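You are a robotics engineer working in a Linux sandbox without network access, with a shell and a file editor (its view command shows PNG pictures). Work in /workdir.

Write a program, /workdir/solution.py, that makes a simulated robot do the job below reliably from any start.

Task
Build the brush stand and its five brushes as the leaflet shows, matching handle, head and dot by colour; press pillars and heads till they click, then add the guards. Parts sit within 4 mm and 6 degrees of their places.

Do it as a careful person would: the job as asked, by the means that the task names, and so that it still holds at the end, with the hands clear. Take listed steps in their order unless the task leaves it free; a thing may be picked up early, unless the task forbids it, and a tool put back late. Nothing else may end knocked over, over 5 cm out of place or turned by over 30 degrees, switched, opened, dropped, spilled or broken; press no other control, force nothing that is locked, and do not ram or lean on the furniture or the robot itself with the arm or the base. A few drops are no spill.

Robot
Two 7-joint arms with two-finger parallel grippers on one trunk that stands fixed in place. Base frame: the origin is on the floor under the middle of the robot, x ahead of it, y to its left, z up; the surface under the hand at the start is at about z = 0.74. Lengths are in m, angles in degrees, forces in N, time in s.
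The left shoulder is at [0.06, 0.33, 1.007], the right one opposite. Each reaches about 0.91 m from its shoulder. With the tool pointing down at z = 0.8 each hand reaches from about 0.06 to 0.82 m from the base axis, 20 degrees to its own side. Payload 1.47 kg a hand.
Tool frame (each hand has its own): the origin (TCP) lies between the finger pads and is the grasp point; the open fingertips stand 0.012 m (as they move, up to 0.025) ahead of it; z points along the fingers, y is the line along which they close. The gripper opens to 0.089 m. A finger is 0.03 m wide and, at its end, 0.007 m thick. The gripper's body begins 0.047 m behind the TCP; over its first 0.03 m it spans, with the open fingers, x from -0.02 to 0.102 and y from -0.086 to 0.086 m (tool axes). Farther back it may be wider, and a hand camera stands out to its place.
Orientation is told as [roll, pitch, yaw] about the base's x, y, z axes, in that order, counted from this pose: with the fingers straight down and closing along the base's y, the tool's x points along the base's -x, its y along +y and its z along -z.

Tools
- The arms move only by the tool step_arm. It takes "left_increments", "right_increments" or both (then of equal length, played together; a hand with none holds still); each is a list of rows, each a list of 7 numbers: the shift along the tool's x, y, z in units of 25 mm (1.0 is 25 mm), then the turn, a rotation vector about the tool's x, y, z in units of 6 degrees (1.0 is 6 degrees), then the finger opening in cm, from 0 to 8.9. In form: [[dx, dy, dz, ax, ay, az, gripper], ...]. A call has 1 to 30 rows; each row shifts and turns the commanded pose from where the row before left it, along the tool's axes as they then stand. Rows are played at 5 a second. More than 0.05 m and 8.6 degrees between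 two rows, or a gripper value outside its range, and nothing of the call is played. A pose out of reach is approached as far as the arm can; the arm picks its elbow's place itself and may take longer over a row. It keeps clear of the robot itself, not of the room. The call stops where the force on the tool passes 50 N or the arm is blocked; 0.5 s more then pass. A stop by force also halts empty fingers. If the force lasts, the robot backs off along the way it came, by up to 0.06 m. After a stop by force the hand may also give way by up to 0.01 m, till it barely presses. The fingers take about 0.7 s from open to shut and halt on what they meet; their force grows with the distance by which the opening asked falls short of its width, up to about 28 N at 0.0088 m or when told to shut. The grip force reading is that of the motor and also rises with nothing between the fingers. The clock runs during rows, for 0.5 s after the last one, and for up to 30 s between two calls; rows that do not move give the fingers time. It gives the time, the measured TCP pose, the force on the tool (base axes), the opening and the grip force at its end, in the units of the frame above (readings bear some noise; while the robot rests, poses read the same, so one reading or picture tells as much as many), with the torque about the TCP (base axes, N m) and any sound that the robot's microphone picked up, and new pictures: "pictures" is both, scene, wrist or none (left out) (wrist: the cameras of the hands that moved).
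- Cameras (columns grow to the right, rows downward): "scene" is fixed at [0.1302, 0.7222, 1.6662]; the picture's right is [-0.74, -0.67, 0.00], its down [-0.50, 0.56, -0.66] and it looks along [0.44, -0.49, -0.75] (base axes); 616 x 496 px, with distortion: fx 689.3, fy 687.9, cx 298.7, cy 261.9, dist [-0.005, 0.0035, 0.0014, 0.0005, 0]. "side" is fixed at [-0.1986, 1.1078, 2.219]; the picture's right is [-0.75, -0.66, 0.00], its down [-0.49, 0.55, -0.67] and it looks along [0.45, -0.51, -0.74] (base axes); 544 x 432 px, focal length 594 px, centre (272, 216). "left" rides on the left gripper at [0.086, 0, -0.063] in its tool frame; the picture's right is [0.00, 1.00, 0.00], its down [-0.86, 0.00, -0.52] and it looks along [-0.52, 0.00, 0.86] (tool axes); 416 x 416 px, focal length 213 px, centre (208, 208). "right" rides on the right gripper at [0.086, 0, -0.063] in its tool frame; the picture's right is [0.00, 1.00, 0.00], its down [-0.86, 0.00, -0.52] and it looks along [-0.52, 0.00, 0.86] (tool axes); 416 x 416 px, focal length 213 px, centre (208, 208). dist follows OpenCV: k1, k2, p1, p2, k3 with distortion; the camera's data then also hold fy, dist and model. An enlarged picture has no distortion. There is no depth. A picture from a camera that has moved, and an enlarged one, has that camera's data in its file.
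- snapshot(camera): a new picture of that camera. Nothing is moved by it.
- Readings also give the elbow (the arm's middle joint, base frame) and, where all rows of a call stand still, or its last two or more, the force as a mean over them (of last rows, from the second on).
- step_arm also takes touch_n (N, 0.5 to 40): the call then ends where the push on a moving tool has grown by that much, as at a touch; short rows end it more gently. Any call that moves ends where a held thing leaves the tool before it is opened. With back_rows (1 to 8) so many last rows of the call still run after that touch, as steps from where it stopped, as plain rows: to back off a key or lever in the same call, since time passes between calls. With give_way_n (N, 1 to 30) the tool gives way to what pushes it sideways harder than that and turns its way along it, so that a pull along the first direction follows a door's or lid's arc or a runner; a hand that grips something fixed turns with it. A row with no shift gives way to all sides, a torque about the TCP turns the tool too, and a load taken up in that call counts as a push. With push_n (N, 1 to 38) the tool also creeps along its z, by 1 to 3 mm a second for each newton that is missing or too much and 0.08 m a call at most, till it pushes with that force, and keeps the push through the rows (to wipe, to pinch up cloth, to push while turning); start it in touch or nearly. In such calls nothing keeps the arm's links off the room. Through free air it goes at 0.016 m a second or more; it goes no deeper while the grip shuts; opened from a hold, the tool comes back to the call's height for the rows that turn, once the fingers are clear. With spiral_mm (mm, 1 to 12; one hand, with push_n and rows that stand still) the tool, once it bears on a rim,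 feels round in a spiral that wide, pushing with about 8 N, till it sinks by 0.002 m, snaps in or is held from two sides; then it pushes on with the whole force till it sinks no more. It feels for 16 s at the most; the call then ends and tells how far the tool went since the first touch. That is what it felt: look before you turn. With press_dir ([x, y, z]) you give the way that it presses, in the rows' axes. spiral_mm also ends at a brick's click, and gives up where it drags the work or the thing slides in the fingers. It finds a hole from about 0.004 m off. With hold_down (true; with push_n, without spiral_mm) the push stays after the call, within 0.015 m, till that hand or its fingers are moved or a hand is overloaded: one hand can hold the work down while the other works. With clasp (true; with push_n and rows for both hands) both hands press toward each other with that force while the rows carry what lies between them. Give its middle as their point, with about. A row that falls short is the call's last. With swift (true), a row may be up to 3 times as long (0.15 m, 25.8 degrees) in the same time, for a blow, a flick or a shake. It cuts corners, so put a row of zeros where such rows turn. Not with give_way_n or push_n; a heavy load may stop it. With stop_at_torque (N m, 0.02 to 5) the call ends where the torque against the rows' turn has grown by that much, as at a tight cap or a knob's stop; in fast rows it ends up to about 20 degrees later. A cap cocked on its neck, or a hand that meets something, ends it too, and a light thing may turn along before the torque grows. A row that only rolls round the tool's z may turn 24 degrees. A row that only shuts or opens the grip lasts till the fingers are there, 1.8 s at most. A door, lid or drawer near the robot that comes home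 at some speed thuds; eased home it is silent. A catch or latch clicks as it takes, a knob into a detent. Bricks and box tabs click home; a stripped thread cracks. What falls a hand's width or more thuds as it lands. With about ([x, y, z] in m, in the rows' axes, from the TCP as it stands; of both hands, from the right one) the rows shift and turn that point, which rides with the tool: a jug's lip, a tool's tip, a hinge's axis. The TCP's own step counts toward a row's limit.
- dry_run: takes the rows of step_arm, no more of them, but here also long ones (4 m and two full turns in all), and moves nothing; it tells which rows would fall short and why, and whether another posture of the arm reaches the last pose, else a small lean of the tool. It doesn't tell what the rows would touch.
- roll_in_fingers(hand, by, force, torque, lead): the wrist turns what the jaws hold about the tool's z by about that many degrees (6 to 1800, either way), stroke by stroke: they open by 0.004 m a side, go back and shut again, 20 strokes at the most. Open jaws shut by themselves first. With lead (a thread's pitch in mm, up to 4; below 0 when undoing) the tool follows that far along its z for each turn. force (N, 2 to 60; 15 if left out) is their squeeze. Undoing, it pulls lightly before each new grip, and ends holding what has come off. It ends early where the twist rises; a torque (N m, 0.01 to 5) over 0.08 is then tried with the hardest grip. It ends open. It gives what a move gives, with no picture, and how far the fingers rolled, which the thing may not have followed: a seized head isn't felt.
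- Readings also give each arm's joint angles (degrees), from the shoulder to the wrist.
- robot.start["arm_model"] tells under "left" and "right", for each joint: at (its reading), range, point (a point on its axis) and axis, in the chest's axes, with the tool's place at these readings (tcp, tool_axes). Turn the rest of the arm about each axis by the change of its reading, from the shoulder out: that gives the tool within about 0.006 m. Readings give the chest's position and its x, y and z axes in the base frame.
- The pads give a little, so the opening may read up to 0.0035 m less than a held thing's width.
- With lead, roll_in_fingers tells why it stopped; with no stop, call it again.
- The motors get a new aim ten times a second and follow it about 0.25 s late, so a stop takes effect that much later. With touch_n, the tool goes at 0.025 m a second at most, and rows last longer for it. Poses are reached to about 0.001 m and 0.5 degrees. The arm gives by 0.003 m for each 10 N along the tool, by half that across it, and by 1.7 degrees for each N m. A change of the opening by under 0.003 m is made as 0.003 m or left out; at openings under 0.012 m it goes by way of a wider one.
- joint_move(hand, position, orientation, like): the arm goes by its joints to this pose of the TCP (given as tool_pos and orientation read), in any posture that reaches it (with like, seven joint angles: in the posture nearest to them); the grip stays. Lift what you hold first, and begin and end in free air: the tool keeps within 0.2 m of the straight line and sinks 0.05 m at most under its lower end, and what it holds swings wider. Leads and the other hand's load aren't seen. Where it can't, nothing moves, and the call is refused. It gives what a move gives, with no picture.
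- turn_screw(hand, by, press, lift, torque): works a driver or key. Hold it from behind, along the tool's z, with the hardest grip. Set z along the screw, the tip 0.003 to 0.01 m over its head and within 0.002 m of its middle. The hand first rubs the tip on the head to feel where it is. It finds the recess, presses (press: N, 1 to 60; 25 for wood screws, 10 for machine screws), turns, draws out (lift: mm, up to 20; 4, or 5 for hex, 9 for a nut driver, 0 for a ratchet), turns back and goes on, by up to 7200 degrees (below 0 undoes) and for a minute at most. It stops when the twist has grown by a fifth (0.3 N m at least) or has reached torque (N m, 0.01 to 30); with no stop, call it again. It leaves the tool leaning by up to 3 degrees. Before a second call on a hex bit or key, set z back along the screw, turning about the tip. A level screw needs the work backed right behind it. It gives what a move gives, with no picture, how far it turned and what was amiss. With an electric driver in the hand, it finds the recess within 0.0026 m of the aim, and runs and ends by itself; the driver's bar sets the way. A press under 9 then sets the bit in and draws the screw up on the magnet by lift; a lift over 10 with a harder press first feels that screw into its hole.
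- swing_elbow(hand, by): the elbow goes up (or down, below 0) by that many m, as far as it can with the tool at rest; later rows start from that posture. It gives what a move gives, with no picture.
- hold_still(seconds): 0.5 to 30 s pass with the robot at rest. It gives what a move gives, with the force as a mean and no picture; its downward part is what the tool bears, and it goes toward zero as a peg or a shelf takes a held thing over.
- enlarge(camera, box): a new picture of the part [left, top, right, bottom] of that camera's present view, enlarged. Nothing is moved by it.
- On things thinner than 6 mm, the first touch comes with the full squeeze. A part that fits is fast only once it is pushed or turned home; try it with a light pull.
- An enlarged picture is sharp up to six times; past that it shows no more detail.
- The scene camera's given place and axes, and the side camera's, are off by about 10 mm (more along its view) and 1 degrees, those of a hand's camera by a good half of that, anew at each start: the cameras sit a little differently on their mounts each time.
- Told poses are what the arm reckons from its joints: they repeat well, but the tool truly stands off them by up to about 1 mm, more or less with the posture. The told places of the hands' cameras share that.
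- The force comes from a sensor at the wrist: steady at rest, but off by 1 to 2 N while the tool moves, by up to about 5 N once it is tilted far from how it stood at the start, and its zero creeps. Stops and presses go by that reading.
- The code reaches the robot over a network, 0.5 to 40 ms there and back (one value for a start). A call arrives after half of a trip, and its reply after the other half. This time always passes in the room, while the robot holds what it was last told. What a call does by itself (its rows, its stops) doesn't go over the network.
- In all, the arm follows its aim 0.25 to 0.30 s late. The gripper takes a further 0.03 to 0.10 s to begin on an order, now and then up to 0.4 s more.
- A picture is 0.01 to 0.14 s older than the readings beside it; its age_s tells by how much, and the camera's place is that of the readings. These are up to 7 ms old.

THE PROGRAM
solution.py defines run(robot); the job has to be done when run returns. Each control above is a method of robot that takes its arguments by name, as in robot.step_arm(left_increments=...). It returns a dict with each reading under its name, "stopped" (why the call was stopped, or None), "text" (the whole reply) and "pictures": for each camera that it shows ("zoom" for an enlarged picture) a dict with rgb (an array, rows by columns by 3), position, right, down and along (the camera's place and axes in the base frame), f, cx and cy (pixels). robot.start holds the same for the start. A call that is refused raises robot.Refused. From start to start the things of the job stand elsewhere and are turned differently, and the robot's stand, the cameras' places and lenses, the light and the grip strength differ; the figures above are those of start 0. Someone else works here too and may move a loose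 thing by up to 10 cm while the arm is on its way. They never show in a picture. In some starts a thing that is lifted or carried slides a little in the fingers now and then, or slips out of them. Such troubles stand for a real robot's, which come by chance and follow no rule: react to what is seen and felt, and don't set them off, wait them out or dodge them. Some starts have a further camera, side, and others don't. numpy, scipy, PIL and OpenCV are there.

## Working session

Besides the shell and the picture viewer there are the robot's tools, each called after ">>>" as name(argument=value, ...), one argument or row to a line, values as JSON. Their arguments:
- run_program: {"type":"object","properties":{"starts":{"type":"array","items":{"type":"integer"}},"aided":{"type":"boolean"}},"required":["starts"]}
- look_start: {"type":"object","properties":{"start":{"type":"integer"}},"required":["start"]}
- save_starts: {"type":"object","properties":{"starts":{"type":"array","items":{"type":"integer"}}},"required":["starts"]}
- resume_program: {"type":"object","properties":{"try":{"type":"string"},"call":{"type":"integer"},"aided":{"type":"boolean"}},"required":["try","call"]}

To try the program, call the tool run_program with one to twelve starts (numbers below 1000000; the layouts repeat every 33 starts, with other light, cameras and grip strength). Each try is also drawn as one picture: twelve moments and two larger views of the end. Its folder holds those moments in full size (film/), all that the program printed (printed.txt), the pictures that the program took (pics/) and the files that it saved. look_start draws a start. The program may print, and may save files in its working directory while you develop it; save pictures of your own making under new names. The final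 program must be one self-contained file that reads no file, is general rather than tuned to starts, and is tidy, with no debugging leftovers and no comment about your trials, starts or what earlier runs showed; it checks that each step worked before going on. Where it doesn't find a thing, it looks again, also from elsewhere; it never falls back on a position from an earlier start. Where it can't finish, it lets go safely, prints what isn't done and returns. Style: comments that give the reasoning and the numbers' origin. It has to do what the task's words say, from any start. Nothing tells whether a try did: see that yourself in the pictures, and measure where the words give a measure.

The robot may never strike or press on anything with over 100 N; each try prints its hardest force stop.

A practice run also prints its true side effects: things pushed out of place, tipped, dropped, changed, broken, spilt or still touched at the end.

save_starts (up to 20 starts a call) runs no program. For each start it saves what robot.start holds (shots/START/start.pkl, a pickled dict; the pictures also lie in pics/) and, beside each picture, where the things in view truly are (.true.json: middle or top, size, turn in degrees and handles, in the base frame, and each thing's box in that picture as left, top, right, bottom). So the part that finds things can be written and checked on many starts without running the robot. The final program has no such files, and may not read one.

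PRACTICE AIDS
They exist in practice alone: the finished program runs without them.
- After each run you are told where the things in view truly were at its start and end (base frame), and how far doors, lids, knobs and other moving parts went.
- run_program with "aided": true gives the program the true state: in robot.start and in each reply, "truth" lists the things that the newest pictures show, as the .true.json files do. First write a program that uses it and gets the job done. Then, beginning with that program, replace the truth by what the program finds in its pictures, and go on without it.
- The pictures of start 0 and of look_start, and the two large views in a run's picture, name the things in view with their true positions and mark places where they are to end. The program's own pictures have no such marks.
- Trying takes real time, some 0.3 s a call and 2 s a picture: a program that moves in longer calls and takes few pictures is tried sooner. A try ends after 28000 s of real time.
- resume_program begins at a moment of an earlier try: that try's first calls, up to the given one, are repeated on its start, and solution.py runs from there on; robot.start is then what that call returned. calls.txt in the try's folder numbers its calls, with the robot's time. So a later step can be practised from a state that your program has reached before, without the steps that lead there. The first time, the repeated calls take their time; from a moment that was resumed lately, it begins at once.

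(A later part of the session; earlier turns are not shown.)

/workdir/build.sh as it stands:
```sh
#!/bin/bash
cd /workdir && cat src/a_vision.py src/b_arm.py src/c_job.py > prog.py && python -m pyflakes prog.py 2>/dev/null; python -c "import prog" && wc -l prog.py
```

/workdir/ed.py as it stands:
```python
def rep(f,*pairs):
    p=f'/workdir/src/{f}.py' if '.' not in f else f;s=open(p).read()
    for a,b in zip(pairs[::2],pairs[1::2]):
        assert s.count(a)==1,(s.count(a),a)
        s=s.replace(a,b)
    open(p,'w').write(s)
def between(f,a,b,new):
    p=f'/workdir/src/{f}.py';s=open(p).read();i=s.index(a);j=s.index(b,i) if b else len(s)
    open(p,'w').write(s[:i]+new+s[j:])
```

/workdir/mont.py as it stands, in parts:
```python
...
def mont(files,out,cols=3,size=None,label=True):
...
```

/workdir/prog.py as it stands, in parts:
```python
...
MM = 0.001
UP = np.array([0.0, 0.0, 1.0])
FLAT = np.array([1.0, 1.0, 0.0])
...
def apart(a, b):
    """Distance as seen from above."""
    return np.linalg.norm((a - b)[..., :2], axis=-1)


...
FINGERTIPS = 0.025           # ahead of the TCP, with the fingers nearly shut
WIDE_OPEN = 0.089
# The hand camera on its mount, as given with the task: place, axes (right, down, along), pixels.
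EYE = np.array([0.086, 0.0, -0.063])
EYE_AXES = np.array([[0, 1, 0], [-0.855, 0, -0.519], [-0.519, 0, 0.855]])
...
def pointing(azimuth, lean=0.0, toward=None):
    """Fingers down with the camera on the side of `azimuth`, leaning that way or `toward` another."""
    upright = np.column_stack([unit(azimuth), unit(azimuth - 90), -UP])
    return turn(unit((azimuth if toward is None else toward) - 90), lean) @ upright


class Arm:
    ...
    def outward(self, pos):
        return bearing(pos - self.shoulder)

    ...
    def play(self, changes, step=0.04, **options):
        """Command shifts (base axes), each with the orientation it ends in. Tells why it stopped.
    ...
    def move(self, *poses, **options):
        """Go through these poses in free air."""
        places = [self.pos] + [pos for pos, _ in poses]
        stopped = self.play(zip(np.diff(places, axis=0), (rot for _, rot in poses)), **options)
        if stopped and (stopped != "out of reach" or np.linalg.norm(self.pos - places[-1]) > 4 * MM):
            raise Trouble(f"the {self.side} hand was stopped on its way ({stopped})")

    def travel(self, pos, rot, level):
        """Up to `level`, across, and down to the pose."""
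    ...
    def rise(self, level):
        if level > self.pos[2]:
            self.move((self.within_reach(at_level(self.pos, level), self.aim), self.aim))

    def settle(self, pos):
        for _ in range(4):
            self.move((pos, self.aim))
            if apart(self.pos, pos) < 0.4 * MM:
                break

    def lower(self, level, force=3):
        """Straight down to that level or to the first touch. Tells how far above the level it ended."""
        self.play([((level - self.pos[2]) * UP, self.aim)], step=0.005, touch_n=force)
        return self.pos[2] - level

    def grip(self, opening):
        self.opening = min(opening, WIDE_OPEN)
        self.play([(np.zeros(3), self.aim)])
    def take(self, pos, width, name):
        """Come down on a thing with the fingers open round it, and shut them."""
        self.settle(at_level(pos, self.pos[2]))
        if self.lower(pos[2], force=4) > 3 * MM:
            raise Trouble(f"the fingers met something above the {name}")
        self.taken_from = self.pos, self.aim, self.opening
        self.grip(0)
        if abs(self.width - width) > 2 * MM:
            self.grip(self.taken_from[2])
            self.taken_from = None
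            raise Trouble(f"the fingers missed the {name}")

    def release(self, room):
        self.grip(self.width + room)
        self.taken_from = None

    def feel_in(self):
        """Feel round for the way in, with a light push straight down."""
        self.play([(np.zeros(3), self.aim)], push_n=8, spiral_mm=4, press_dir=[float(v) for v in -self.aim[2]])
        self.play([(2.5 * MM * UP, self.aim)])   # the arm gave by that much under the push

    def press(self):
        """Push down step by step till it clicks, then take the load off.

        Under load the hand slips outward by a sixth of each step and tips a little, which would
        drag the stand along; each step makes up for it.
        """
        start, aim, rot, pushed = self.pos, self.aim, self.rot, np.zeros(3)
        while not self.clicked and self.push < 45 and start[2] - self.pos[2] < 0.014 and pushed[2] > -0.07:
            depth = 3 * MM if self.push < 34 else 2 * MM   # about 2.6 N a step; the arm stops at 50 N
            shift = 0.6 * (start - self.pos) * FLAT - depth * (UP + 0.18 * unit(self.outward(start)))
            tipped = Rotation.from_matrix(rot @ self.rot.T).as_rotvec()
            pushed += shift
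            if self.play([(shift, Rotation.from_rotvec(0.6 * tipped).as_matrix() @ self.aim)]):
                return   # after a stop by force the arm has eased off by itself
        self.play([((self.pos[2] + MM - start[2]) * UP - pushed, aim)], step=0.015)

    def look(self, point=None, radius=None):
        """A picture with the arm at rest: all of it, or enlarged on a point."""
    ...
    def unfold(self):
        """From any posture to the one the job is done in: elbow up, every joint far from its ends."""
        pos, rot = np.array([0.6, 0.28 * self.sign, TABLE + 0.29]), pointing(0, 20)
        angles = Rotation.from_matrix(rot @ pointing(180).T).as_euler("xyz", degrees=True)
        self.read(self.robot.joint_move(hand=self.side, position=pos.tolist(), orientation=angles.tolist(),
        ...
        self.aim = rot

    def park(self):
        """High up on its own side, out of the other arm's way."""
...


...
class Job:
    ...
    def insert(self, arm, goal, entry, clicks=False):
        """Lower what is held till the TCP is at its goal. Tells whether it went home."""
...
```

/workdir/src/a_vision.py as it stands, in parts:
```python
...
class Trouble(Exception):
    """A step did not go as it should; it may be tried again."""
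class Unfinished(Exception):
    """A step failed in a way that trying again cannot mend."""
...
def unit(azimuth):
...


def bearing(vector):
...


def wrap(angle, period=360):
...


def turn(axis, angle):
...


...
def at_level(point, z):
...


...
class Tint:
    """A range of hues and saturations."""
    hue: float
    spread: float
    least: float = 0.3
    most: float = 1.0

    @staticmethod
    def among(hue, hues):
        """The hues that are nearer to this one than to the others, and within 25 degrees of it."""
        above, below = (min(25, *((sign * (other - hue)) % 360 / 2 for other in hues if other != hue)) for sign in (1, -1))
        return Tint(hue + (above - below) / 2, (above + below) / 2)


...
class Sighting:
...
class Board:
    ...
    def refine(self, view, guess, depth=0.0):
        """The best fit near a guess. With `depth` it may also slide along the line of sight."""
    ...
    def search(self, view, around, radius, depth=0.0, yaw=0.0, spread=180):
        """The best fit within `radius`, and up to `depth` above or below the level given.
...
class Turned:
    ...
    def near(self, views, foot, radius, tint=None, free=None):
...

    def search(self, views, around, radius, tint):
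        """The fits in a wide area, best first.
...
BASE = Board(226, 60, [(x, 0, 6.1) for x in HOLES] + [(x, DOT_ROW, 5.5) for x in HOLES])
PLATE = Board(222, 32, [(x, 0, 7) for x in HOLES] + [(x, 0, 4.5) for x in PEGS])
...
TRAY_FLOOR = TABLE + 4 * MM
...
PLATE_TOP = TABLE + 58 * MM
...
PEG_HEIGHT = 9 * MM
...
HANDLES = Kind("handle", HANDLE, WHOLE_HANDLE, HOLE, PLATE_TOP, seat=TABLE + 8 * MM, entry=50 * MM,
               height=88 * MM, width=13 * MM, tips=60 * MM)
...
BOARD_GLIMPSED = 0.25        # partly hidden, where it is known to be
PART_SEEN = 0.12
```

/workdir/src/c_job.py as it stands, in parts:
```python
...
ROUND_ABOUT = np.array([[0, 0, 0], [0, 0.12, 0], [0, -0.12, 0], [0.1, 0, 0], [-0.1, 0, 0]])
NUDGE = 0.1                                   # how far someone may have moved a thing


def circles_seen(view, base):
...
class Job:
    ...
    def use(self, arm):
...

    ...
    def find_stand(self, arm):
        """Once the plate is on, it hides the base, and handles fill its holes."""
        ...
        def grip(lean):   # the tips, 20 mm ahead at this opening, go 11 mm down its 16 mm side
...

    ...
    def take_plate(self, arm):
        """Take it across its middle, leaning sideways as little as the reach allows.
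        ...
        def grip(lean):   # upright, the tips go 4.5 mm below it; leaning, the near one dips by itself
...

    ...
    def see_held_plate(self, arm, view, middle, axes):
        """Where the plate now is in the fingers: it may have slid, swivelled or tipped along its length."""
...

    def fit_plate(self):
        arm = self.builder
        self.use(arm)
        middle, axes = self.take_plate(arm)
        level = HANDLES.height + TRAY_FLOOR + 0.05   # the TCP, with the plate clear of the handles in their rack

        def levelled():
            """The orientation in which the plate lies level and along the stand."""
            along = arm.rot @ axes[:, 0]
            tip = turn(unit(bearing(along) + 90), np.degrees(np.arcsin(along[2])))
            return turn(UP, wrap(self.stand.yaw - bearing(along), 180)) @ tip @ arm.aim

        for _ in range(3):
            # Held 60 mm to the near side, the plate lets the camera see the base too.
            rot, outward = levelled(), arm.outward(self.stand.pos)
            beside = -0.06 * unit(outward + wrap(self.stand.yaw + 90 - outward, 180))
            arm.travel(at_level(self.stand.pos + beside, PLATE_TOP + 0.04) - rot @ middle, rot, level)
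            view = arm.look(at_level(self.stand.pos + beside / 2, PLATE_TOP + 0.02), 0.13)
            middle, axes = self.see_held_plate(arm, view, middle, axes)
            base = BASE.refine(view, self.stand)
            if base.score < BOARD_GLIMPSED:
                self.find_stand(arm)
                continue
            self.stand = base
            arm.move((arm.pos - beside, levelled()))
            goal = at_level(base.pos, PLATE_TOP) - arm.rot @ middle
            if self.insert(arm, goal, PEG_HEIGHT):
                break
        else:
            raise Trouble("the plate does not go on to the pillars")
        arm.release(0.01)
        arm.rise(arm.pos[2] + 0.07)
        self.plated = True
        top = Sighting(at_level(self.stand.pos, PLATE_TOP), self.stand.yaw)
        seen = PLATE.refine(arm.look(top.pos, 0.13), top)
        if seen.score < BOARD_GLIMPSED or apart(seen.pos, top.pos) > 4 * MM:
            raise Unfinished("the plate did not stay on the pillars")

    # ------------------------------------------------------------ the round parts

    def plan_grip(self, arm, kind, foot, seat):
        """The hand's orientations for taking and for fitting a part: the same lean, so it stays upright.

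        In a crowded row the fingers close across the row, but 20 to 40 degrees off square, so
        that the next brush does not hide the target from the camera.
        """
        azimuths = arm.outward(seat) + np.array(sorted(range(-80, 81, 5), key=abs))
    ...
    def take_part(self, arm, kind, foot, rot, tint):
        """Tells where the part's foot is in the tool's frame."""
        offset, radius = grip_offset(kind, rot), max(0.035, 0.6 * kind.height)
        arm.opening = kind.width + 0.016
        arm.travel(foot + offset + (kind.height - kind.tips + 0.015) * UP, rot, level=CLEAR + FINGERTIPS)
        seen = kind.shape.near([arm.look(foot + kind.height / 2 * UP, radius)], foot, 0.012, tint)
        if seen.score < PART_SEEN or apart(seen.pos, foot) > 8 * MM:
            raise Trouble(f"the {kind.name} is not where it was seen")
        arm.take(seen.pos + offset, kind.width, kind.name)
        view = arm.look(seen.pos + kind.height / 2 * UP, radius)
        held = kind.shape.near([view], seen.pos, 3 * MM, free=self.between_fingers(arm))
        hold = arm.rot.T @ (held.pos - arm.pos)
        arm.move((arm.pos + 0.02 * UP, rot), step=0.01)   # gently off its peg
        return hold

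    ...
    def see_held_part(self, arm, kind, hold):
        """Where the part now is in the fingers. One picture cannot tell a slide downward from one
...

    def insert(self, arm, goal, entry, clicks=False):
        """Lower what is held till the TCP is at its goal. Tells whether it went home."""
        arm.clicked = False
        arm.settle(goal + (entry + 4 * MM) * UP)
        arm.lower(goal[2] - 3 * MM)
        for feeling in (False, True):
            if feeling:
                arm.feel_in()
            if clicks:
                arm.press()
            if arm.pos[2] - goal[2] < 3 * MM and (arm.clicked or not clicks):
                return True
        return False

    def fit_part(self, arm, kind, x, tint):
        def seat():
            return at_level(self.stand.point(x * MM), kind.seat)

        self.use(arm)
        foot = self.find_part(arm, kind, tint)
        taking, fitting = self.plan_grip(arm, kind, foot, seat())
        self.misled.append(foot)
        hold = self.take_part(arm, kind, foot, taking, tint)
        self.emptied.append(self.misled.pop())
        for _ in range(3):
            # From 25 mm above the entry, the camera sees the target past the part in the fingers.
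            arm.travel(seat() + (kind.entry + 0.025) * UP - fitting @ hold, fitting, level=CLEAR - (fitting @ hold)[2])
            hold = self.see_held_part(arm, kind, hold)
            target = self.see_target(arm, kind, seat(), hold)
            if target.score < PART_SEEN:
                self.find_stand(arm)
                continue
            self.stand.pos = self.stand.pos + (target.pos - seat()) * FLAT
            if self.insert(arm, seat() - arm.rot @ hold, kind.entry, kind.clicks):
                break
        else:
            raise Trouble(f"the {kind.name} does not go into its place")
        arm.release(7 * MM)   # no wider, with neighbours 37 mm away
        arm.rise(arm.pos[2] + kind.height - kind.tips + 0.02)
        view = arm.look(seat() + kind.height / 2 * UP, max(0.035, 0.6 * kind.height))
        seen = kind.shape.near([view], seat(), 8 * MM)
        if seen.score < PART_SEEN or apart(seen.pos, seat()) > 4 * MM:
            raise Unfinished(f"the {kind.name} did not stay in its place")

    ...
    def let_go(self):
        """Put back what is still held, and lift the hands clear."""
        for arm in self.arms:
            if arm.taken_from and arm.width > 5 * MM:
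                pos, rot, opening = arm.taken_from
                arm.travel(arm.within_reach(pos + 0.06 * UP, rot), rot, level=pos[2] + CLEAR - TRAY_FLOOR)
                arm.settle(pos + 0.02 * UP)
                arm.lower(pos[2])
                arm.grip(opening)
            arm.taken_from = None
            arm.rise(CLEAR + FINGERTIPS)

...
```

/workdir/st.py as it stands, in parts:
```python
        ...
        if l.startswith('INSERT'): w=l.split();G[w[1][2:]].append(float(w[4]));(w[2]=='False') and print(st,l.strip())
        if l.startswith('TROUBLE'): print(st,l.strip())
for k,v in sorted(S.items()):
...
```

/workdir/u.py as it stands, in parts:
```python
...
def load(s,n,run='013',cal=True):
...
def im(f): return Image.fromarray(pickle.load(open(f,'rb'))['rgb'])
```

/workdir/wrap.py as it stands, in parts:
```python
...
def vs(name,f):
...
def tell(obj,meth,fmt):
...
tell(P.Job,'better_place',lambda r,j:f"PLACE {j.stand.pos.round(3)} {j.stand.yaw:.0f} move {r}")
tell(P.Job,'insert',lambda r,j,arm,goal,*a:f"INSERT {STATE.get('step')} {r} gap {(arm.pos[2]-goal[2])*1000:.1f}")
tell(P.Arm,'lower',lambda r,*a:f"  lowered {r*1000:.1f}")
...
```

```bash
cd /workdir && grep -n "STEP 0[5-8]" runs/016_start15/log.txt; awk '/STEP 07/,/STEP 08/' runs/016_start15/log.txt | cut -c1-230; awk '/STEP 07/,/STEP 08/' runs/016_start29/log.txt | cut -c1-230
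```

```text
82:STEP 05pillars t 129.9
123:STEP 06pillars t 170.8
164:STEP 07plate t 205.5
194:STEP 08handles t 234.4
STEP 07plate t 205.5
   139 travel l 208.4 [0.6579, 0.3517, 1.0209] [0.1, 19.9, -179.8] F [0.1, -0.1, 0.0] w 0.0228  
  LOOK 032_07plate_find_board call 141
FIT find_board PLATE 0.79 [0.8444 0.3375 0.759 ] 80.1 d [ 86.6 -14.6   0. ] vs truth -0.6 -0.5 0.0 yaw 0.1 tilt 0 
LEAN 15
   142 travel l 214.8 [0.8369, 0.3379, 0.8348] [-15.0, 0.0, 80.0] F [0.5, -0.2, 0.1] w 0.0437  
  LOOK 033_07plate_take_plate call 144
FIT take_plate PLATE 0.77 [0.8449 0.3376 0.759 ] 80.1 d [0.5 0.1 0. ] vs truth -0.1 -0.4 0.0 yaw 0.1 tilt 0 
   145 take_plate l 216.6 [0.842, 0.3391, 0.8044] [-15.4, -0.1, 80.1] F [0.5, 0.1, 1.5] w 0.0437  
   146 settle l 217.3 [0.8381, 0.3387, 0.7992] [-15.0, 0.0, 80.1] F [0.1, -0.1, 0.0] w 0.0437  
   147 settle l 218.1 [0.8399, 0.3369, 0.804] [-15.0, 0.0, 80.0] F [0.1, 0.1, 0.0] w 0.0437  
   148 settle l 218.8 [0.8402, 0.3396, 0.8051] [-15.0, 0.0, 80.1] F [0.0, 0.0, -0.1] w 0.0437  
   149 settle l 219.6 [0.8394, 0.3386, 0.8043] [-15.0, 0.0, 80.1] F [0.1, 0.0, 0.0] w 0.0437  
   150 lower l 221.3 [0.8395, 0.3384, 0.7753] [-15.0, 0.0, 80.1] F [-0.2, -0.2, 0.1] w 0.0437  
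  lowered 0.5
   151 grip l 222.2 [0.8394, 0.3384, 0.7752] [-15.0, 0.0, 80.1] F [0.1, -0.2, 0.1] w 0.0324  
   152 take_plate l 223.1 [0.8395, 0.3384, 0.7953] [-15.0, 0.0, 80.1] F [-0.1, 0.0, -0.3] w 0.0324  
   153 travel l 226.8 [0.5773, 0.0248, 0.8536] [-15.0, 0.1, 102.4] F [-0.1, 0.0, -0.3] w 0.0324  
  LOOK 034_07plate_fit_plate call 155
HELDPLATE [ 0.4  1.  -0.5] [ 0.  -0.2 -0. ] vs truth -0.0 -0.4 -0.1 yaw 0.4 tilt 0
FIT fit_plate BASE 0.58 [0.6412 0.0393 0.756 ] 102.4 d [-0.4  0.1  0. ] vs truth -0.8 0.3 -0.0 yaw 0.4 tilt 0 
   156 fit_plate l 229.0 [0.6361, 0.0378, 0.8537] [-15.0, 0.1, 102.3] F [-0.3, 0.3, 0.0] w 0.0324  
   157 settle l 229.9 [0.6368, 0.0384, 0.8275] [-15.0, 0.1, 102.4] F [-0.2, 0.1, -0.4] w 0.0324  
   158 lower l 231.5 [0.637, 0.0383, 0.8144] [-15.0, 0.0, 102.4] F [-0.1, 0.0, 0.0] w 0.0324 stopped in row 4 (left hand): the force on the tool changed by as much as was asked; the commanded pose now li 
  lowered 3.4
INSERT 07plate True gap 0.4
   159 grip l 232.4 [0.6371, 0.0384, 0.8143] [-15.0, 0.0, 102.4] F [-0.1, -0.2, 0.1] w 0.0424  
   160 rise l 233.4 [0.6364, 0.0384, 0.8841] [-15.0, 0.0, 102.3] F [0.7, 0.2, -1.0] w 0.0424  
  LOOK 035_07plate_fit_plate call 162
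FIT fit_plate PLATE 0.61 [0.6417 0.0396 0.798 ] 102.4 d [0.5 0.3 0. ] vs truth -0.3 -0.4 0.0 yaw 0.4 tilt 0 
STEP 08handles t 234.4
STEP 07plate t 210.4
   139 travel l 214.4 [0.6533, 0.3737, 1.0199] [0.3, 19.8, -179.6] F [0.2, 0.0, 0.1] w 0.0229  
  LOOK 032_07plate_find_board call 141
FIT find_board PLATE 0.79 [0.8423 0.3773 0.759 ] -87.9 d [87.9  4.6  0. ] vs truth -0.7 1.3 0.0 yaw 0.1 tilt 0 
LEAN 15
   142 travel l 220.6 [0.8377, 0.3773, 0.834] [-14.7, 0.2, 92.4] F [0.3, 0.0, -0.1] w 0.0436  
  LOOK 033_07plate_take_plate call 144
FIT take_plate PLATE 0.75 [0.8425 0.3766 0.759 ] -87.8 d [ 0.1 -0.7  0. ] vs truth -0.5 0.6 0.0 yaw 0.2 tilt 0 
   145 take_plate l 222.4 [0.8381, 0.3774, 0.8031] [-15.1, 0.2, 92.5] F [0.6, 0.1, 1.4] w 0.0436  
   146 settle l 223.1 [0.8361, 0.3754, 0.7995] [-14.8, 0.2, 92.4] F [0.2, 0.1, 0.2] w 0.0436  
   147 settle l 224.0 [0.8376, 0.3766, 0.8031] [-14.8, 0.2, 92.4] F [0.2, 0.1, 0.1] w 0.0436  
   148 lower l 225.7 [0.8375, 0.3768, 0.7751] [-14.8, 0.2, 92.4] F [0.3, 0.0, 0.2] w 0.0436  
  lowered 0.3
   149 grip l 227.2 [0.8378, 0.3766, 0.7755] [-14.8, 0.2, 92.4] F [0.3, 0.6, 1.7] w 0.0323  
   150 take_plate l 228.3 [0.8379, 0.377, 0.7944] [-14.8, 0.2, 92.5] F [0.0, 0.0, -0.7] w 0.0323  
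   151 travel l 232.2 [0.5659, 0.018, 0.8548] [-14.9, 0.2, 93.0] F [0.1, 0.1, -0.1] w 0.0323  
  LOOK 034_07plate_fit_plate call 153
HELDPLATE [ 0.1 -0.2  0.2] [-0.   0.3  0.2] vs truth 0.2 0.2 -0.3 yaw 0.0 tilt 0
FIT fit_plate BASE 0.18 [0.6288 0.0225 0.756 ] -86.1 d [-0.6  0.   0. ] vs truth -0.2 0.5 -0.0 yaw 0.9 tilt 0 
   154 travel l 237.1 [0.529, 0.0222, 1.0203] [0.0, 20.0, -179.7] F [0.3, 0.0, -0.3] w 0.0323  
  LOOK 035_07plate_find_board call 156
FIT find_board BASE 0.34 [0.6294 0.0229 0.756 ] -86.5 d [0.  0.4 0. ] vs truth 0.4 0.9 -0.0 yaw 0.5 tilt 0 
   157 travel l 241.1 [0.5286, 0.1427, 1.0192] [0.0, 20.0, -179.8] F [0.3, -0.1, -0.3] w 0.0323  
  LOOK 036_07plate_find_board call 159
FIT find_board BASE 0.56 [0.6294 0.0225 0.756 ] -86.6 d [   0. -120.    0.] vs truth 0.4 0.5 -0.0 yaw 0.4 tilt 0 
   160 travel l 246.7 [0.57, 0.0189, 0.8565] [-0.2, 0.8, 93.6] F [0.4, 0.1, 0.4] w 0.0323  
  LOOK 037_07plate_fit_plate call 162
HELDPLATE [-0.2 -0.  -0.1] [ 0.  -0.1  0.1] vs truth 0.3 1.1 -5.2 yaw -0.3 tilt 15
FIT fit_plate BASE 0.55 [0.6293 0.0228 0.756 ] -86.5 d [-0.1  0.3  0. ] vs truth 0.3 0.8 -0.0 yaw 0.5 tilt 0 
   163 fit_plate l 248.8 [0.6299, 0.0231, 0.8564] [0.0, 0.1, 93.2] F [0.1, -0.2, 0.1] w 0.0323  
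   164 settle l 250.3 [0.6294, 0.0228, 0.8286] [0.0, 0.0, 93.2] F [0.1, 0.1, -0.1] w 0.0323  
   165 settle l 251.8 [0.6279, 0.0229, 0.8273] [0.0, 0.0, 93.2] F [0.1, 0.2, -0.1] w 0.0323  
   166 settle l 252.5 [0.6294, 0.0227, 0.8283] [0.0, 0.0, 93.2] F [0.2, 0.2, -0.2] w 0.0323  
   167 settle l 253.3 [0.6292, 0.0227, 0.8283] [0.0, 0.0, 93.2] F [0.2, 0.2, -0.2] w 0.0323  
   168 lower l 254.8 [0.629, 0.0228, 0.817] [-0.1, -0.1, 93.2] F [0.5, 0.5, 0.8] w 0.0323 stopped in row 4 (left hand): the force on the tool changed by as much as was asked; the commanded pose now li 
  lowered 4.7
INSERT 07plate True gap 1.7
   169 grip l 255.7 [0.6289, 0.0227, 0.8169] [0.0, -0.1, 93.2] F [0.2, 0.2, 0.2] w 0.0425  
   170 rise l 256.7 [0.628, 0.023, 0.8873] [-0.1, 0.0, 93.2] F [0.1, 0.0, -0.5] w 0.0425  
  LOOK 038_07plate_fit_plate call 172
FIT fit_plate PLATE 0.60 [0.6288 0.0231 0.798 ] -86.6 d [-0.5  0.3  0. ] vs truth -0.2 1.1 0.0 yaw 0.4 tilt 0 
STEP 08handles t 257.7
```

```bash
cd /workdir && cat mont.py; python - <<'E'
from u import *
fs=sorted(glob.glob('runs/016_start*/*07plate_fit_plate.pkl'))
print(fs)
ims=[im(f) for f in fs if '034' in f or '033' in f or '032' in f]
mont(ims,'tmp/a.png',3)
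E
```

```text
import sys
from PIL import Image, ImageDraw
def mont(files,out,cols=3,size=None,label=True):
    ims=[Image.open(f).convert('RGB') if isinstance(f,str) else f for f in files]
    if size: ims=[i.resize((size,int(i.size[1]*size/i.size[0])),Image.LANCZOS) for i in ims]
    W=max(i.size[0] for i in ims);H=max(i.size[1] for i in ims)
    rows=(len(ims)+cols-1)//cols
    m=Image.new('RGB',(W*cols,H*rows))
    d=ImageDraw.Draw(m)
    for j,i in enumerate(ims):
        m.paste(i,((j%cols)*W,(j//cols)*H))
        if label and isinstance(files[j],str): d.text(((j%cols)*W+3,(j//cols)*H+3),files[j].split('/')[-1],fill=(255,255,0))
    m.save(out)
if __name__=='__main__':
    mont(sys.argv[4:],sys.argv[1],int(sys.argv[2]),int(sys.argv[3]) or None)
['runs/016_start0/034_07plate_fit_plate.pkl', 'runs/016_start0/035_07plate_fit_plate.pkl', 'runs/016_start15/034_07plate_fit_plate.pkl', 'runs/016_start15/035_07plate_fit_plate.pkl', 'runs/016_start19/034_07plate_fit_plate.pkl', 'runs/016_start19/035_07plate_fit_plate.pkl', 'runs/016_start29/034_07plate_fit_plate.pkl', 'runs/016_start29/037_07plate_fit_plate.pkl', 'runs/016_start29/038_07plate_fit_plate.pkl', 'runs/016_start4/034_07plate_fit_plate.pkl', 'runs/016_start4/035_07plate_fit_plate.pkl', 'runs/016_start9/034_07plate_fit_plate.pkl', 'runs/016_start9/035_07plate_fit_plate.pkl']
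```

View /workdir/tmp/a.png

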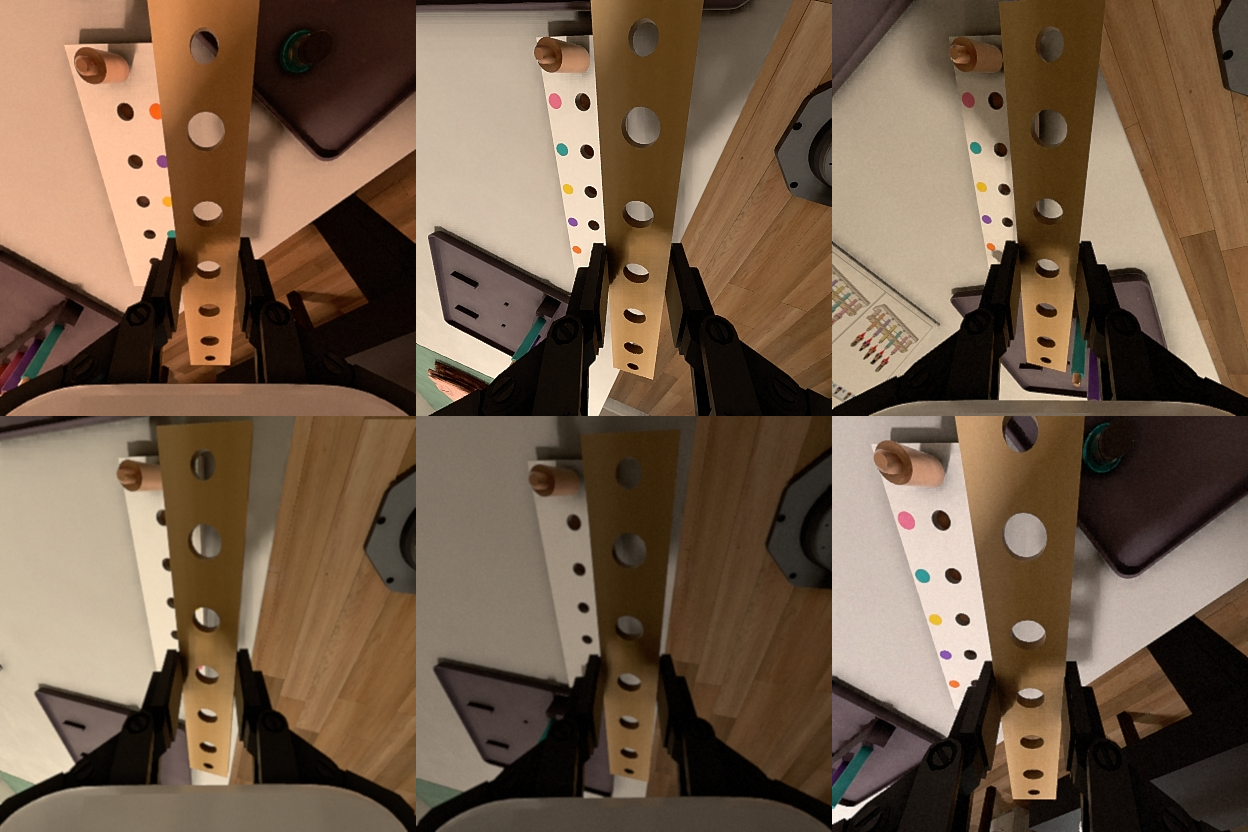

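```bash
cd /workdir && cat > solution.py <<'E'
import sys; sys.path.insert(0,'/workdir')
import numpy as np, pickle
import prog as P
from prog import *
def run(robot):
    rng=np.random.default_rng(int(robot.start['left_tool_pos'][0]*1e4))
    arms=[Arm(robot,'left'),Arm(robot,'right')]
    for a in arms: a.unfold()
    res={}
    for a in arms:
        for o in arms:
            if o is not a: o.park()
        for k in range(5):
            tgt=np.array([rng.uniform(.5,.62),rng.uniform(-.05,.15)*a.sign,0.95]);rot=pointing(a.outward(tgt)+rng.uniform(-40,40))
            src=np.array([.6,.3*a.sign,1.0]);off=np.r_[rng.normal(0,1,2)*MM,0]
            for name in ('A','B','C','D','E'):
                a.move((src,pointing(0)))
                a.travel(tgt+off+.025*UP,rot,1.0)
                tr=[]
                if name in 'AB':
                    for i in range(4):
                        g=1 if (name=='A' or i==0) else .5
                        a.play([(g*(tgt-a.pos)*FLAT+(tgt[2]+.004-a.pos[2])*UP,a.aim)]);tr.append(apart(a.pos,tgt))
                        if tr[-1]<.4*MM: break
                elif name in 'CD':
                    for i,z in enumerate((.018,.013,.008,.003)):
                        g=1 if (name=='C' or i==0) else .6
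                        a.play([(g*(tgt-a.pos)*FLAT+(tgt[2]+z-a.pos[2])*UP,a.aim)]);tr.append(apart(a.pos,tgt))
                else:
                    for i in range(4):
                        g=1 if i==0 else .7
                        d=g*(tgt-a.pos)*FLAT
                        a.play([(d+(tgt[2]+.012-a.pos[2])*UP,a.aim),(-.008*UP,a.aim)]);tr.append(apart(a.pos,tgt))
                        if tr[-1]<.4*MM: break
                a.lower(tgt[2]-.006);e1=apart(a.pos,tgt)
                a.lower(tgt[2]-.045);e2=apart(a.pos,tgt)
                res.setdefault(name,[]).append((len(tr),tr[-1]*1e3,e1*1e3,e2*1e3))
    pickle.dump(res,open('res.pkl','wb'))
E
```

```text
(no output)
```

>>> run_program(
  starts=[9,15,4],
  aided=true,
)

```text
start 9: the program ran to its end; ended at 548 s after 363 calls; force stops 0; side effects: none; picture: runs/018_start9/film.png
truly, at the start (base frame, m): brush stand base middle [0.544, 0.14, 0.752], turned 134.0 degrees; holder plate middle [0.687, 0.426, 0.756], turned -95.0 degrees; pink brush handle middle [0.539, 0.439, 0.788], turned -95.0 degrees; clear brush guard middle [0.639, -0.035, 0.764], turned -93.0 degrees; teal brush handle middle [0.53, 0.335, 0.788], turned -95.0 degrees; clear brush guard middle [0.636, -0.086, 0.764], turned -93.0 degrees; yellow brush handle middle [0.549, 0.542, 0.788], turned -95.0 degrees; clear brush guard middle [0.634, -0.138, 0.764], turned -93.0 degrees; purple brush handle middle [0.535, 0.387, 0.788], turned -95.0 degrees; clear brush guard middle [0.631, -0.19, 0.764], turned -93.0 degrees; orange brush handle middle [0.544, 0.491, 0.788], turned -95.0 degrees; clear brush guard middle [0.628, -0.242, 0.764], turned -93.0 degrees; stand pillar middle [0.615,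 0.472, 0.766], turned -95.0 degrees; stand pillar middle [0.607, 0.393, 0.766], turned -95.0 degrees; pink blending brush head middle [0.541, -0.186, 0.767], turned -93.0 degrees; teal flat top brush head middle [0.549, -0.03, 0.762], turned -93.0 degrees
truly, at the end (base frame, m): brush stand base middle [0.544, 0.14, 0.752], turned 134.0 degrees; holder plate middle [0.687, 0.426, 0.756], turned -95.0 degrees; pink brush handle middle [0.539, 0.439, 0.788], turned -95.0 degrees; clear brush guard middle [0.639, -0.035, 0.764], turned -93.0 degrees; teal brush handle middle [0.53, 0.335, 0.788], turned -95.0 degrees; clear brush guard middle [0.636, -0.086, 0.764], turned -93.0 degrees; yellow brush handle middle [0.549, 0.542, 0.788], turned -95.0 degrees; clear brush guard middle [0.634, -0.138, 0.764], turned -93.0 degrees; purple brush handle middle [0.535, 0.387, 0.788], turned -95.0 degrees; clear brush guard middle [0.631, -0.19, 0.764], turned -93.0 degrees; orange brush handle middle [0.544, 0.491, 0.788], turned -95.0 degrees; clear brush guard middle [0.628, -0.242, 0.764], turned -93.0 degrees; stand pillar middle [0.615, 0.472, 0.766], turned -95.0 degrees; stand pillar middle [0.607, 0.393, 0.766], turned -95.0 degrees; pink blending brush head middle [0.541, -0.186, 0.767], turned -93.0 degrees; teal flat top brush head middle [0.549, -0.03, 0.762], turned -93.0 degrees

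start 15: the program ran to its end; ended at 536 s after 364 calls; force stops 0; side effects: none; picture: runs/018_start15/film.png
truly, at the start (base frame, m): brush stand base middle [0.762, 0.061, 0.752], turned 162.0 degrees; holder plate middle [0.845, 0.338, 0.756], turned -100.0 degrees; pink brush handle middle [0.699, 0.363, 0.788], turned -100.0 degrees; clear brush guard middle [0.739, -0.109, 0.764], turned -80.0 degrees; teal brush handle middle [0.681, 0.261, 0.788], turned -100.0 degrees; clear brush guard middle [0.748, -0.16, 0.764], turned -80.0 degrees; yellow brush handle middle [0.717, 0.466, 0.788], turned -100.0 degrees; clear brush guard middle [0.757, -0.211, 0.764], turned -80.0 degrees; purple brush handle middle [0.69, 0.312, 0.788], turned -100.0 degrees; clear brush guard middle [0.767, -0.263, 0.764], turned -80.0 degrees; orange brush handle middle [0.708, 0.414, 0.788], turned -100.0 degrees; clear brush guard middle [0.776, -0.314, 0.764], turned -80.0 degrees; stand pillar middle [0.777, 0.39, 0.766], turned -100.0 degrees; stand pillar middle [0.763, 0.311, 0.766], turned -100.0 degrees; pink blending brush head middle [0.678, -0.279, 0.767], turned -80.0 degrees; teal flat top brush head middle [0.65, -0.125, 0.762], turned -80.0 degrees
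truly, at the end (base frame, m): brush stand base middle [0.762, 0.061, 0.752], turned 162.0 degrees; holder plate middle [0.845, 0.338, 0.756], turned -100.0 degrees; pink brush handle middle [0.699, 0.363, 0.788], turned -100.0 degrees; clear brush guard middle [0.739, -0.109, 0.764], turned -80.0 degrees; teal brush handle middle [0.681, 0.261, 0.788], turned -100.0 degrees; clear brush guard middle [0.748, -0.16, 0.764], turned -80.0 degrees; yellow brush handle middle [0.717, 0.466, 0.788], turned -100.0 degrees; clear brush guard middle [0.757, -0.211, 0.764], turned -80.0 degrees; purple brush handle middle [0.69, 0.312, 0.788], turned -100.0 degrees; clear brush guard middle [0.767, -0.263, 0.764], turned -80.0 degrees; orange brush handle middle [0.708, 0.414, 0.788], turned -100.0 degrees; clear brush guard middle [0.776, -0.314, 0.764], turned -80.0 degrees; stand pillar middle [0.777, 0.39, 0.766], turned -100.0 degrees; stand pillar middle [0.763, 0.311, 0.766], turned -100.0 degrees; pink blending brush head middle [0.678, -0.279, 0.767], turned -80.0 degrees; teal flat top brush head middle [0.65, -0.125, 0.762], turned -80.0 degrees

start 4: the program ran to its end; ended at 525 s after 362 calls; force stops 0; side effects: none; picture: runs/018_start4/film.png
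truly, at the start (base frame, m): brush stand base middle [0.718, -0.021, 0.752], turned -39.0 degrees; holder plate middle [0.83, 0.286, 0.756], turned -92.0 degrees; pink brush handle middle [0.682, 0.292, 0.788], turned -92.0 degrees; clear brush guard middle [0.76, -0.237, 0.764], turned -84.0 degrees; teal brush handle middle [0.678, 0.188, 0.788], turned -92.0 degrees; clear brush guard middle [0.766, -0.289, 0.764], turned -84.0 degrees; yellow brush handle middle [0.687, 0.396, 0.788], turned -92.0 degrees; clear brush guard middle [0.771, -0.34, 0.764], turned -84.0 degrees; purple brush handle middle [0.68, 0.24, 0.788], turned -92.0 degrees; clear brush guard middle [0.777, -0.392, 0.764], turned -84.0 degrees; orange brush handle middle [0.685, 0.344, 0.788], turned -92.0 degrees; clear brush guard middle [0.782, -0.444, 0.764], turned -84.0 degrees; stand pillar middle [0.756, 0.329, 0.766], turned -92.0 degrees; stand pillar middle [0.753, 0.249, 0.766], turned -92.0 degrees; pink blending brush head middle [0.687, -0.402, 0.767], turned -84.0 degrees; teal flat top brush head middle [0.671, -0.247, 0.762], turned -84.0 degrees
truly, at the end (base frame, m): brush stand base middle [0.718, -0.021, 0.752], turned -39.0 degrees; holder plate middle [0.83, 0.286, 0.756], turned -92.0 degrees; pink brush handle middle [0.682, 0.292, 0.788], turned -92.0 degrees; clear brush guard middle [0.76, -0.237, 0.764], turned -84.0 degrees; teal brush handle middle [0.678, 0.188, 0.788], turned -92.0 degrees; clear brush guard middle [0.766, -0.289, 0.764], turned -84.0 degrees; yellow brush handle middle [0.687, 0.396, 0.788], turned -92.0 degrees; clear brush guard middle [0.771, -0.34, 0.764], turned -84.0 degrees; purple brush handle middle [0.68, 0.24, 0.788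], turned -92.0 degrees; clear brush guard middle [0.777, -0.392, 0.764], turned -84.0 degrees; orange brush handle middle [0.685, 0.344, 0.788], turned -92.0 degrees; clear brush guard middle [0.782, -0.444, 0.764], turned -84.0 degrees; stand pillar middle [0.756, 0.329, 0.766], turned -92.0 degrees; stand pillar middle [0.753, 0.249, 0.766], turned -92.0 degrees; pink blending brush head middle [0.687, -0.402, 0.767], turned -84.0 degrees; teal flat top brush head middle [0.671, -0.247, 0.762], turned -84.0 degrees
```

```bash
cd /workdir && python - <<'E'
import pickle,glob,numpy as np
np.set_printoptions(precision=2,suppress=True,linewidth=170)
R={}
for f in glob.glob('runs/018_start*/res.pkl'):
    for k,v in pickle.load(open(f,'rb')).items(): R.setdefault(k,[]).extend(v)
for k,v in R.items():
    v=np.array(v);print(k,len(v),'n',v[:,0].mean().round(1),*[np.percentile(v[:,i],[50,90,100]) for i in (1,2,3)])
E
```

```text
A 30 n 3.2 [0.37 0.9  1.22] [0.54 0.85 1.28] [0.48 0.79 1.14]
B 30 n 2.3 [0.33 0.62 0.98] [0.39 0.59 0.85] [0.39 0.71 1.  ]
C 30 n 4.0 [0.54 0.92 1.33] [0.59 0.99 1.13] [0.36 0.98 1.33]
D 30 n 4.0 [0.46 0.72 1.02] [0.38 0.71 0.98] [0.49 0.63 0.92]
E 30 n 2.4 [0.29 0.38 0.57] [0.27 0.53 0.89] [0.33 0.58 0.81]
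```

```bash
cd /workdir && python - <<'E'
import glob,re,numpy as np,collections
np.set_printoptions(precision=2,suppress=True,linewidth=170)
D=collections.defaultdict(list)
for f in sorted(glob.glob('runs/016_start*/log.txt')):
    rows=[];yaw=None
    for l in open(f):
        m=re.match(r'\s+\d+ \w+ [lr] [\d.]+ \[.*?\] \[(.*?)\]',l)
        if m: yaw=float(m.group(1).split(',')[2])+180
        if l.startswith('STEP'): rows=[]
        if l.startswith(('FIT take_part','FIT see_held','FIT fit_part')):
            m=re.search(r'vs truth (\S+) (\S+) (\S+)',l)
            if m:
                e=np.array([float(x) for x in m.groups()]);c,s=np.cos(np.radians(yaw)),np.sin(np.radians(yaw))
                rows.append([e[0]*c+e[1]*s,e[0]*s-e[1]*c,e[2]])
                if l.startswith('FIT fit_part') and len(rows)==4: D[l.split()[2]].append(rows)
for k,v in D.items():
    v=np.array(v);print(k,len(v))
    for j,n in enumerate(('hover','grip','held','after')): print('  ',n,'mean',v[:,j].mean(0),'sd',v[:,j].std(0),'rel after: mean',(v[:,j]-v[:,3]).mean(0),'sd',(v[:,j]-v[:,3]).std(0))
E
```

```text
PILLAR 12
   hover mean [0.21 0.15 0.  ] sd [0.53 0.68 0.  ] rel after: mean [-0.03 -0.12  0.  ] sd [0.47 0.47 0.  ]
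   grip mean [-0.05  0.1   0.  ] sd [0.6  0.68 0.  ] rel after: mean [-0.28 -0.17  0.  ] sd [0.49 0.38 0.  ]
   held mean [0.45 0.25 0.39] sd [0.7  0.61 0.94] rel after: mean [ 0.21 -0.02  0.39] sd [0.51 0.36 0.94]
   after mean [0.23 0.28 0.  ] sd [0.51 0.51 0.  ] rel after: mean [0. 0. 0.] sd [0. 0. 0.]
HANDLE 29
   hover mean [0.18 0.1  0.  ] sd [0.5  0.64 0.  ] rel after: mean [-0.06  0.    0.  ] sd [0.55 0.57 0.  ]
   grip mean [0.29 0.3  0.  ] sd [0.88 1.04 0.  ] rel after: mean [0.05 0.2  0.  ] sd [0.57 0.87 0.  ]
   held mean [0.75 0.21 0.3 ] sd [0.9  0.69 0.87] rel after: mean [0.51 0.11 0.3 ] sd [0.64 0.43 0.87]
   after mean [0.24 0.1  0.  ] sd [0.56 0.7  0.  ] rel after: mean [0. 0. 0.] sd [0. 0. 0.]
HEAD 10
   hover mean [ 0.91 -0.26  0.  ] sd [0.86 0.48 0.  ] rel after: mean [ 0.29 -0.11  0.  ] sd [0.51 0.63 0.  ]
   grip mean [ 1.02 -0.38  0.  ] sd [0.83 0.47 0.  ] rel after: mean [ 0.4  -0.23  0.  ] sd [0.67 0.49 0.  ]
   held mean [ 0.99 -0.31  0.1 ] sd [0.67 0.85 0.37] rel after: mean [ 0.38 -0.16  0.1 ] sd [0.49 0.56 0.37]
   after mean [ 0.62 -0.15  0.  ] sd [0.84 0.57 0.  ] rel after: mean [0. 0. 0.] sd [0. 0. 0.]
GUARD 20
   hover mean [ 0.98 -0.21  0.  ] sd [0.91 0.52 0.  ] rel after: mean [-0.23  0.42 -0.5 ] sd [0.44 0.65 0.  ]
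   grip mean [ 1.27 -0.25  0.  ] sd [0.89 0.53 0.  ] rel after: mean [ 0.06  0.38 -0.5 ] sd [0.54 0.64 0.  ]
   held mean [ 1.36 -0.5   0.09] sd [0.67 0.65 0.36] rel after: mean [ 0.16  0.13 -0.41] sd [0.49 0.37 0.36]
   after mean [ 1.21 -0.63  0.5 ] sd [0.62 0.57 0.  ] rel after: mean [0. 0. 0.] sd [0. 0. 0.]
```

```bash
cd /workdir && python - <<'E'
from ed import *
rep('b_arm','''WIDE_OPEN = 0.089
''','''WIDE_OPEN = 0.089
HOP = 8 * MM                 # a descent long enough to take up the play in the joints
''')
between('b_arm','    def settle(self, pos):','    def lower(','''    def settle(self, pos):
        """Come to rest within 0.4 mm of a place, if it can be done.

        The joints' play is worth about a millimetre and depends on the way they last turned. So
        each try ends with the same short descent, and mends only part of the last one's miss.
        """
        for share in (1, 0.7, 0.7, 0.7):
            spot = at_level(self.pos + share * (pos - self.pos), pos[2])
            self.move((spot + HOP * UP, self.aim), (spot, self.aim))
            if apart(self.pos, pos) < 0.4 * MM:
                break

''')
rep('b_arm','self.settle(at_level(pos, self.pos[2]))','self.settle(at_level(pos, self.pos[2] - HOP))')
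between('b_arm','    def feel_in(self):','    def press(','')
between('c_job','    def fit_plate(self):','    # ------------------------------------------------------------ the round parts','''    def fit_plate(self):
        arm = self.builder
        self.use(arm)
        middle, axes = self.take_plate(arm)
        level = HANDLES.height + TRAY_FLOOR + 0.05   # the TCP, with the plate clear of the handles in their rack
        yaw = bearing(arm.rot @ axes[:, 0])

        def levelled():
            """The orientation in which the plate lies level and along the stand."""
            return turn(UP, yaw + wrap(self.stand.yaw - yaw, 180)) @ axes.T

        for _ in range(4):
            # Held 80 mm to the near side, the plate lets the camera see the base too.
            rot, outward = levelled(), arm.outward(self.stand.pos)
            beside = -0.08 * unit(outward + wrap(self.stand.yaw + 90 - outward, 180))
            arm.travel(at_level(self.stand.pos + beside, PLATE_TOP + 0.04) - rot @ middle, rot, level)
            view = arm.look(at_level(self.stand.pos + beside / 2, PLATE_TOP + 0.02), 0.13)
            middle, axes = self.see_held_plate(arm, view, middle, axes)
            base = BASE.refine(view, self.stand)
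            if base.score < BOARD_GLIMPSED:
                self.find_stand(arm)
                continue
            self.stand = base
            arm.move((arm.pos - beside, levelled()))
            if arm.bring_down(at_level(base.pos, PLATE_TOP) - arm.rot @ middle, PEG_HEIGHT) < HOME:
                break
        else:
            raise Trouble("the plate does not go on to the pillars")
        arm.release(0.01)
        arm.rise(arm.pos[2] + 0.07)
        self.plated = True
        top = Sighting(at_level(self.stand.pos, PLATE_TOP), self.stand.yaw)
        seen = PLATE.refine(arm.look(top.pos, 0.13), top)
        if seen.score < BOARD_GLIMPSED or apart(seen.pos, top.pos) > 4 * MM:
            raise Unfinished("the plate did not stay on the pillars")

''')
rep('b_arm','''    def press(self):''','''    def bring_down(self, goal, entry):
        """Lower what is held, which first meets its place `entry` above the TCP's goal.
        Tells how far above that goal it came to rest."""
        self.clicked = False
        self.settle(goal + (entry + 4 * MM) * UP)
        self.lower(goal[2] - 4 * MM)
        return self.pos[2] - goal[2]

    def press(self):''')
rep('c_job','''        view = arm.look(seen.pos + kind.height / 2 * UP, radius)
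        held = kind.shape.near([view], seen.pos, 3 * MM, free=self.between_fingers(arm))
        hold = arm.rot.T @ (held.pos - arm.pos)
''','''        hold = arm.rot.T @ (seen.pos - arm.pos)
''','''    @staticmethod
    def between_fingers(arm):
        return lambda points: abs((points - arm.pos) @ arm.rot[:, 1]) < arm.width / 2 + MM

''','','''                             free=self.between_fingers(arm))
''','''                             free=lambda points: abs((points - arm.pos) @ arm.rot[:, 1]) < arm.width / 2 + MM)
''','''NUDGE = 0.1                                   # how far someone may have moved a thing
''','''NUDGE = 0.1                                   # how far someone may have moved a thing
HOME = 3 * MM                                 # resting no higher over its seat, a part is in
''')
between('c_job','    def insert(self','    def fit_part(','''    def insert(self, arm, kind, foot, hold):
        """Put the part in the fingers down with its foot there. Tells whether it went home."""
        short = arm.bring_down(foot - arm.rot @ hold, kind.entry)
        if kind.clicks:
            arm.press()
            return arm.clicked
        if HOME < short < kind.entry - 0.015:
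            # It is well in, but caught on a rim. Let loose for a moment, it centres itself and drops.
            arm.grip(kind.width + 4 * MM)
            arm.grip(0)
            hold[:] = self.see_held_part(arm, kind, hold)
            short = (arm.pos + arm.rot @ hold)[2] - kind.seat
        return short < HOME

''')
rep('c_job','''        for _ in range(3):
            # From 25 mm''','''        for nudge in (0, 0, MM, -MM):   # along the line of sight, where the pictures tell least
            # From 25 mm''','''            if target.score < PART_SEEN:
''','''            if target.score < TARGET_SEEN:
''','''self.insert(arm, seat() - arm.rot @ hold, kind.entry, kind.clicks):''','''self.insert(arm, kind, seat() + nudge * arm.rot[:, 0] * FLAT, hold):''',
'''                arm.lower(pos[2])
                arm.grip(opening)''','''                arm.lower(pos[2] - 0.01)
                arm.grip(opening)''')
rep('a_vision','''PART_SEEN = 0.12
''','''PART_SEEN = 0.12
TARGET_SEEN = 0.3            # no colour counts here, and the stand is full of circles
''')
rep('wrap.py','''tell(P.Job,'insert',lambda r,j,arm,goal,*a:f"INSERT {STATE.get('step')} {r} gap {(arm.pos[2]-goal[2])*1000:.1f}")''',
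'''tell(P.Job,'insert',lambda r,j,arm,kind,foot,hold:f"INSERT {STATE.get('step')} {r} gap {((arm.pos+arm.rot@hold)[2]-kind.seat)*1000:.1f}")
tell(P.Arm,'bring_down',lambda r,arm,goal,*a:f"DOWN {STATE.get('step')} {r*1000:.1f} off {P.apart(arm.pos,goal)*1000:.1f}")
tell(P.Job,'find_part',lambda r,j,arm,kind,tint:f"FOUND {kind.name} {r.round(4)} "+vs(kind.name.upper(),P.Sighting(r)))''')
rep('st.py','''        if l.startswith('TROUBLE')''','''        if l.startswith('DOWN'): w=l.split();G['down '+w[1][2:]].append(float(w[2]));G['off'].append(float(w[4]))
        if l.startswith('TROUBLE')''')
E
./build.sh; echo "import sys; sys.path.insert(0,'/workdir'); from wrap import run" > solution.py; df -h /workdir | tail -1; du -sh runs
```

```text
1037 prog.py
/dev/vda        252G  4.1G   78G   5% /
2.6G	runs
```

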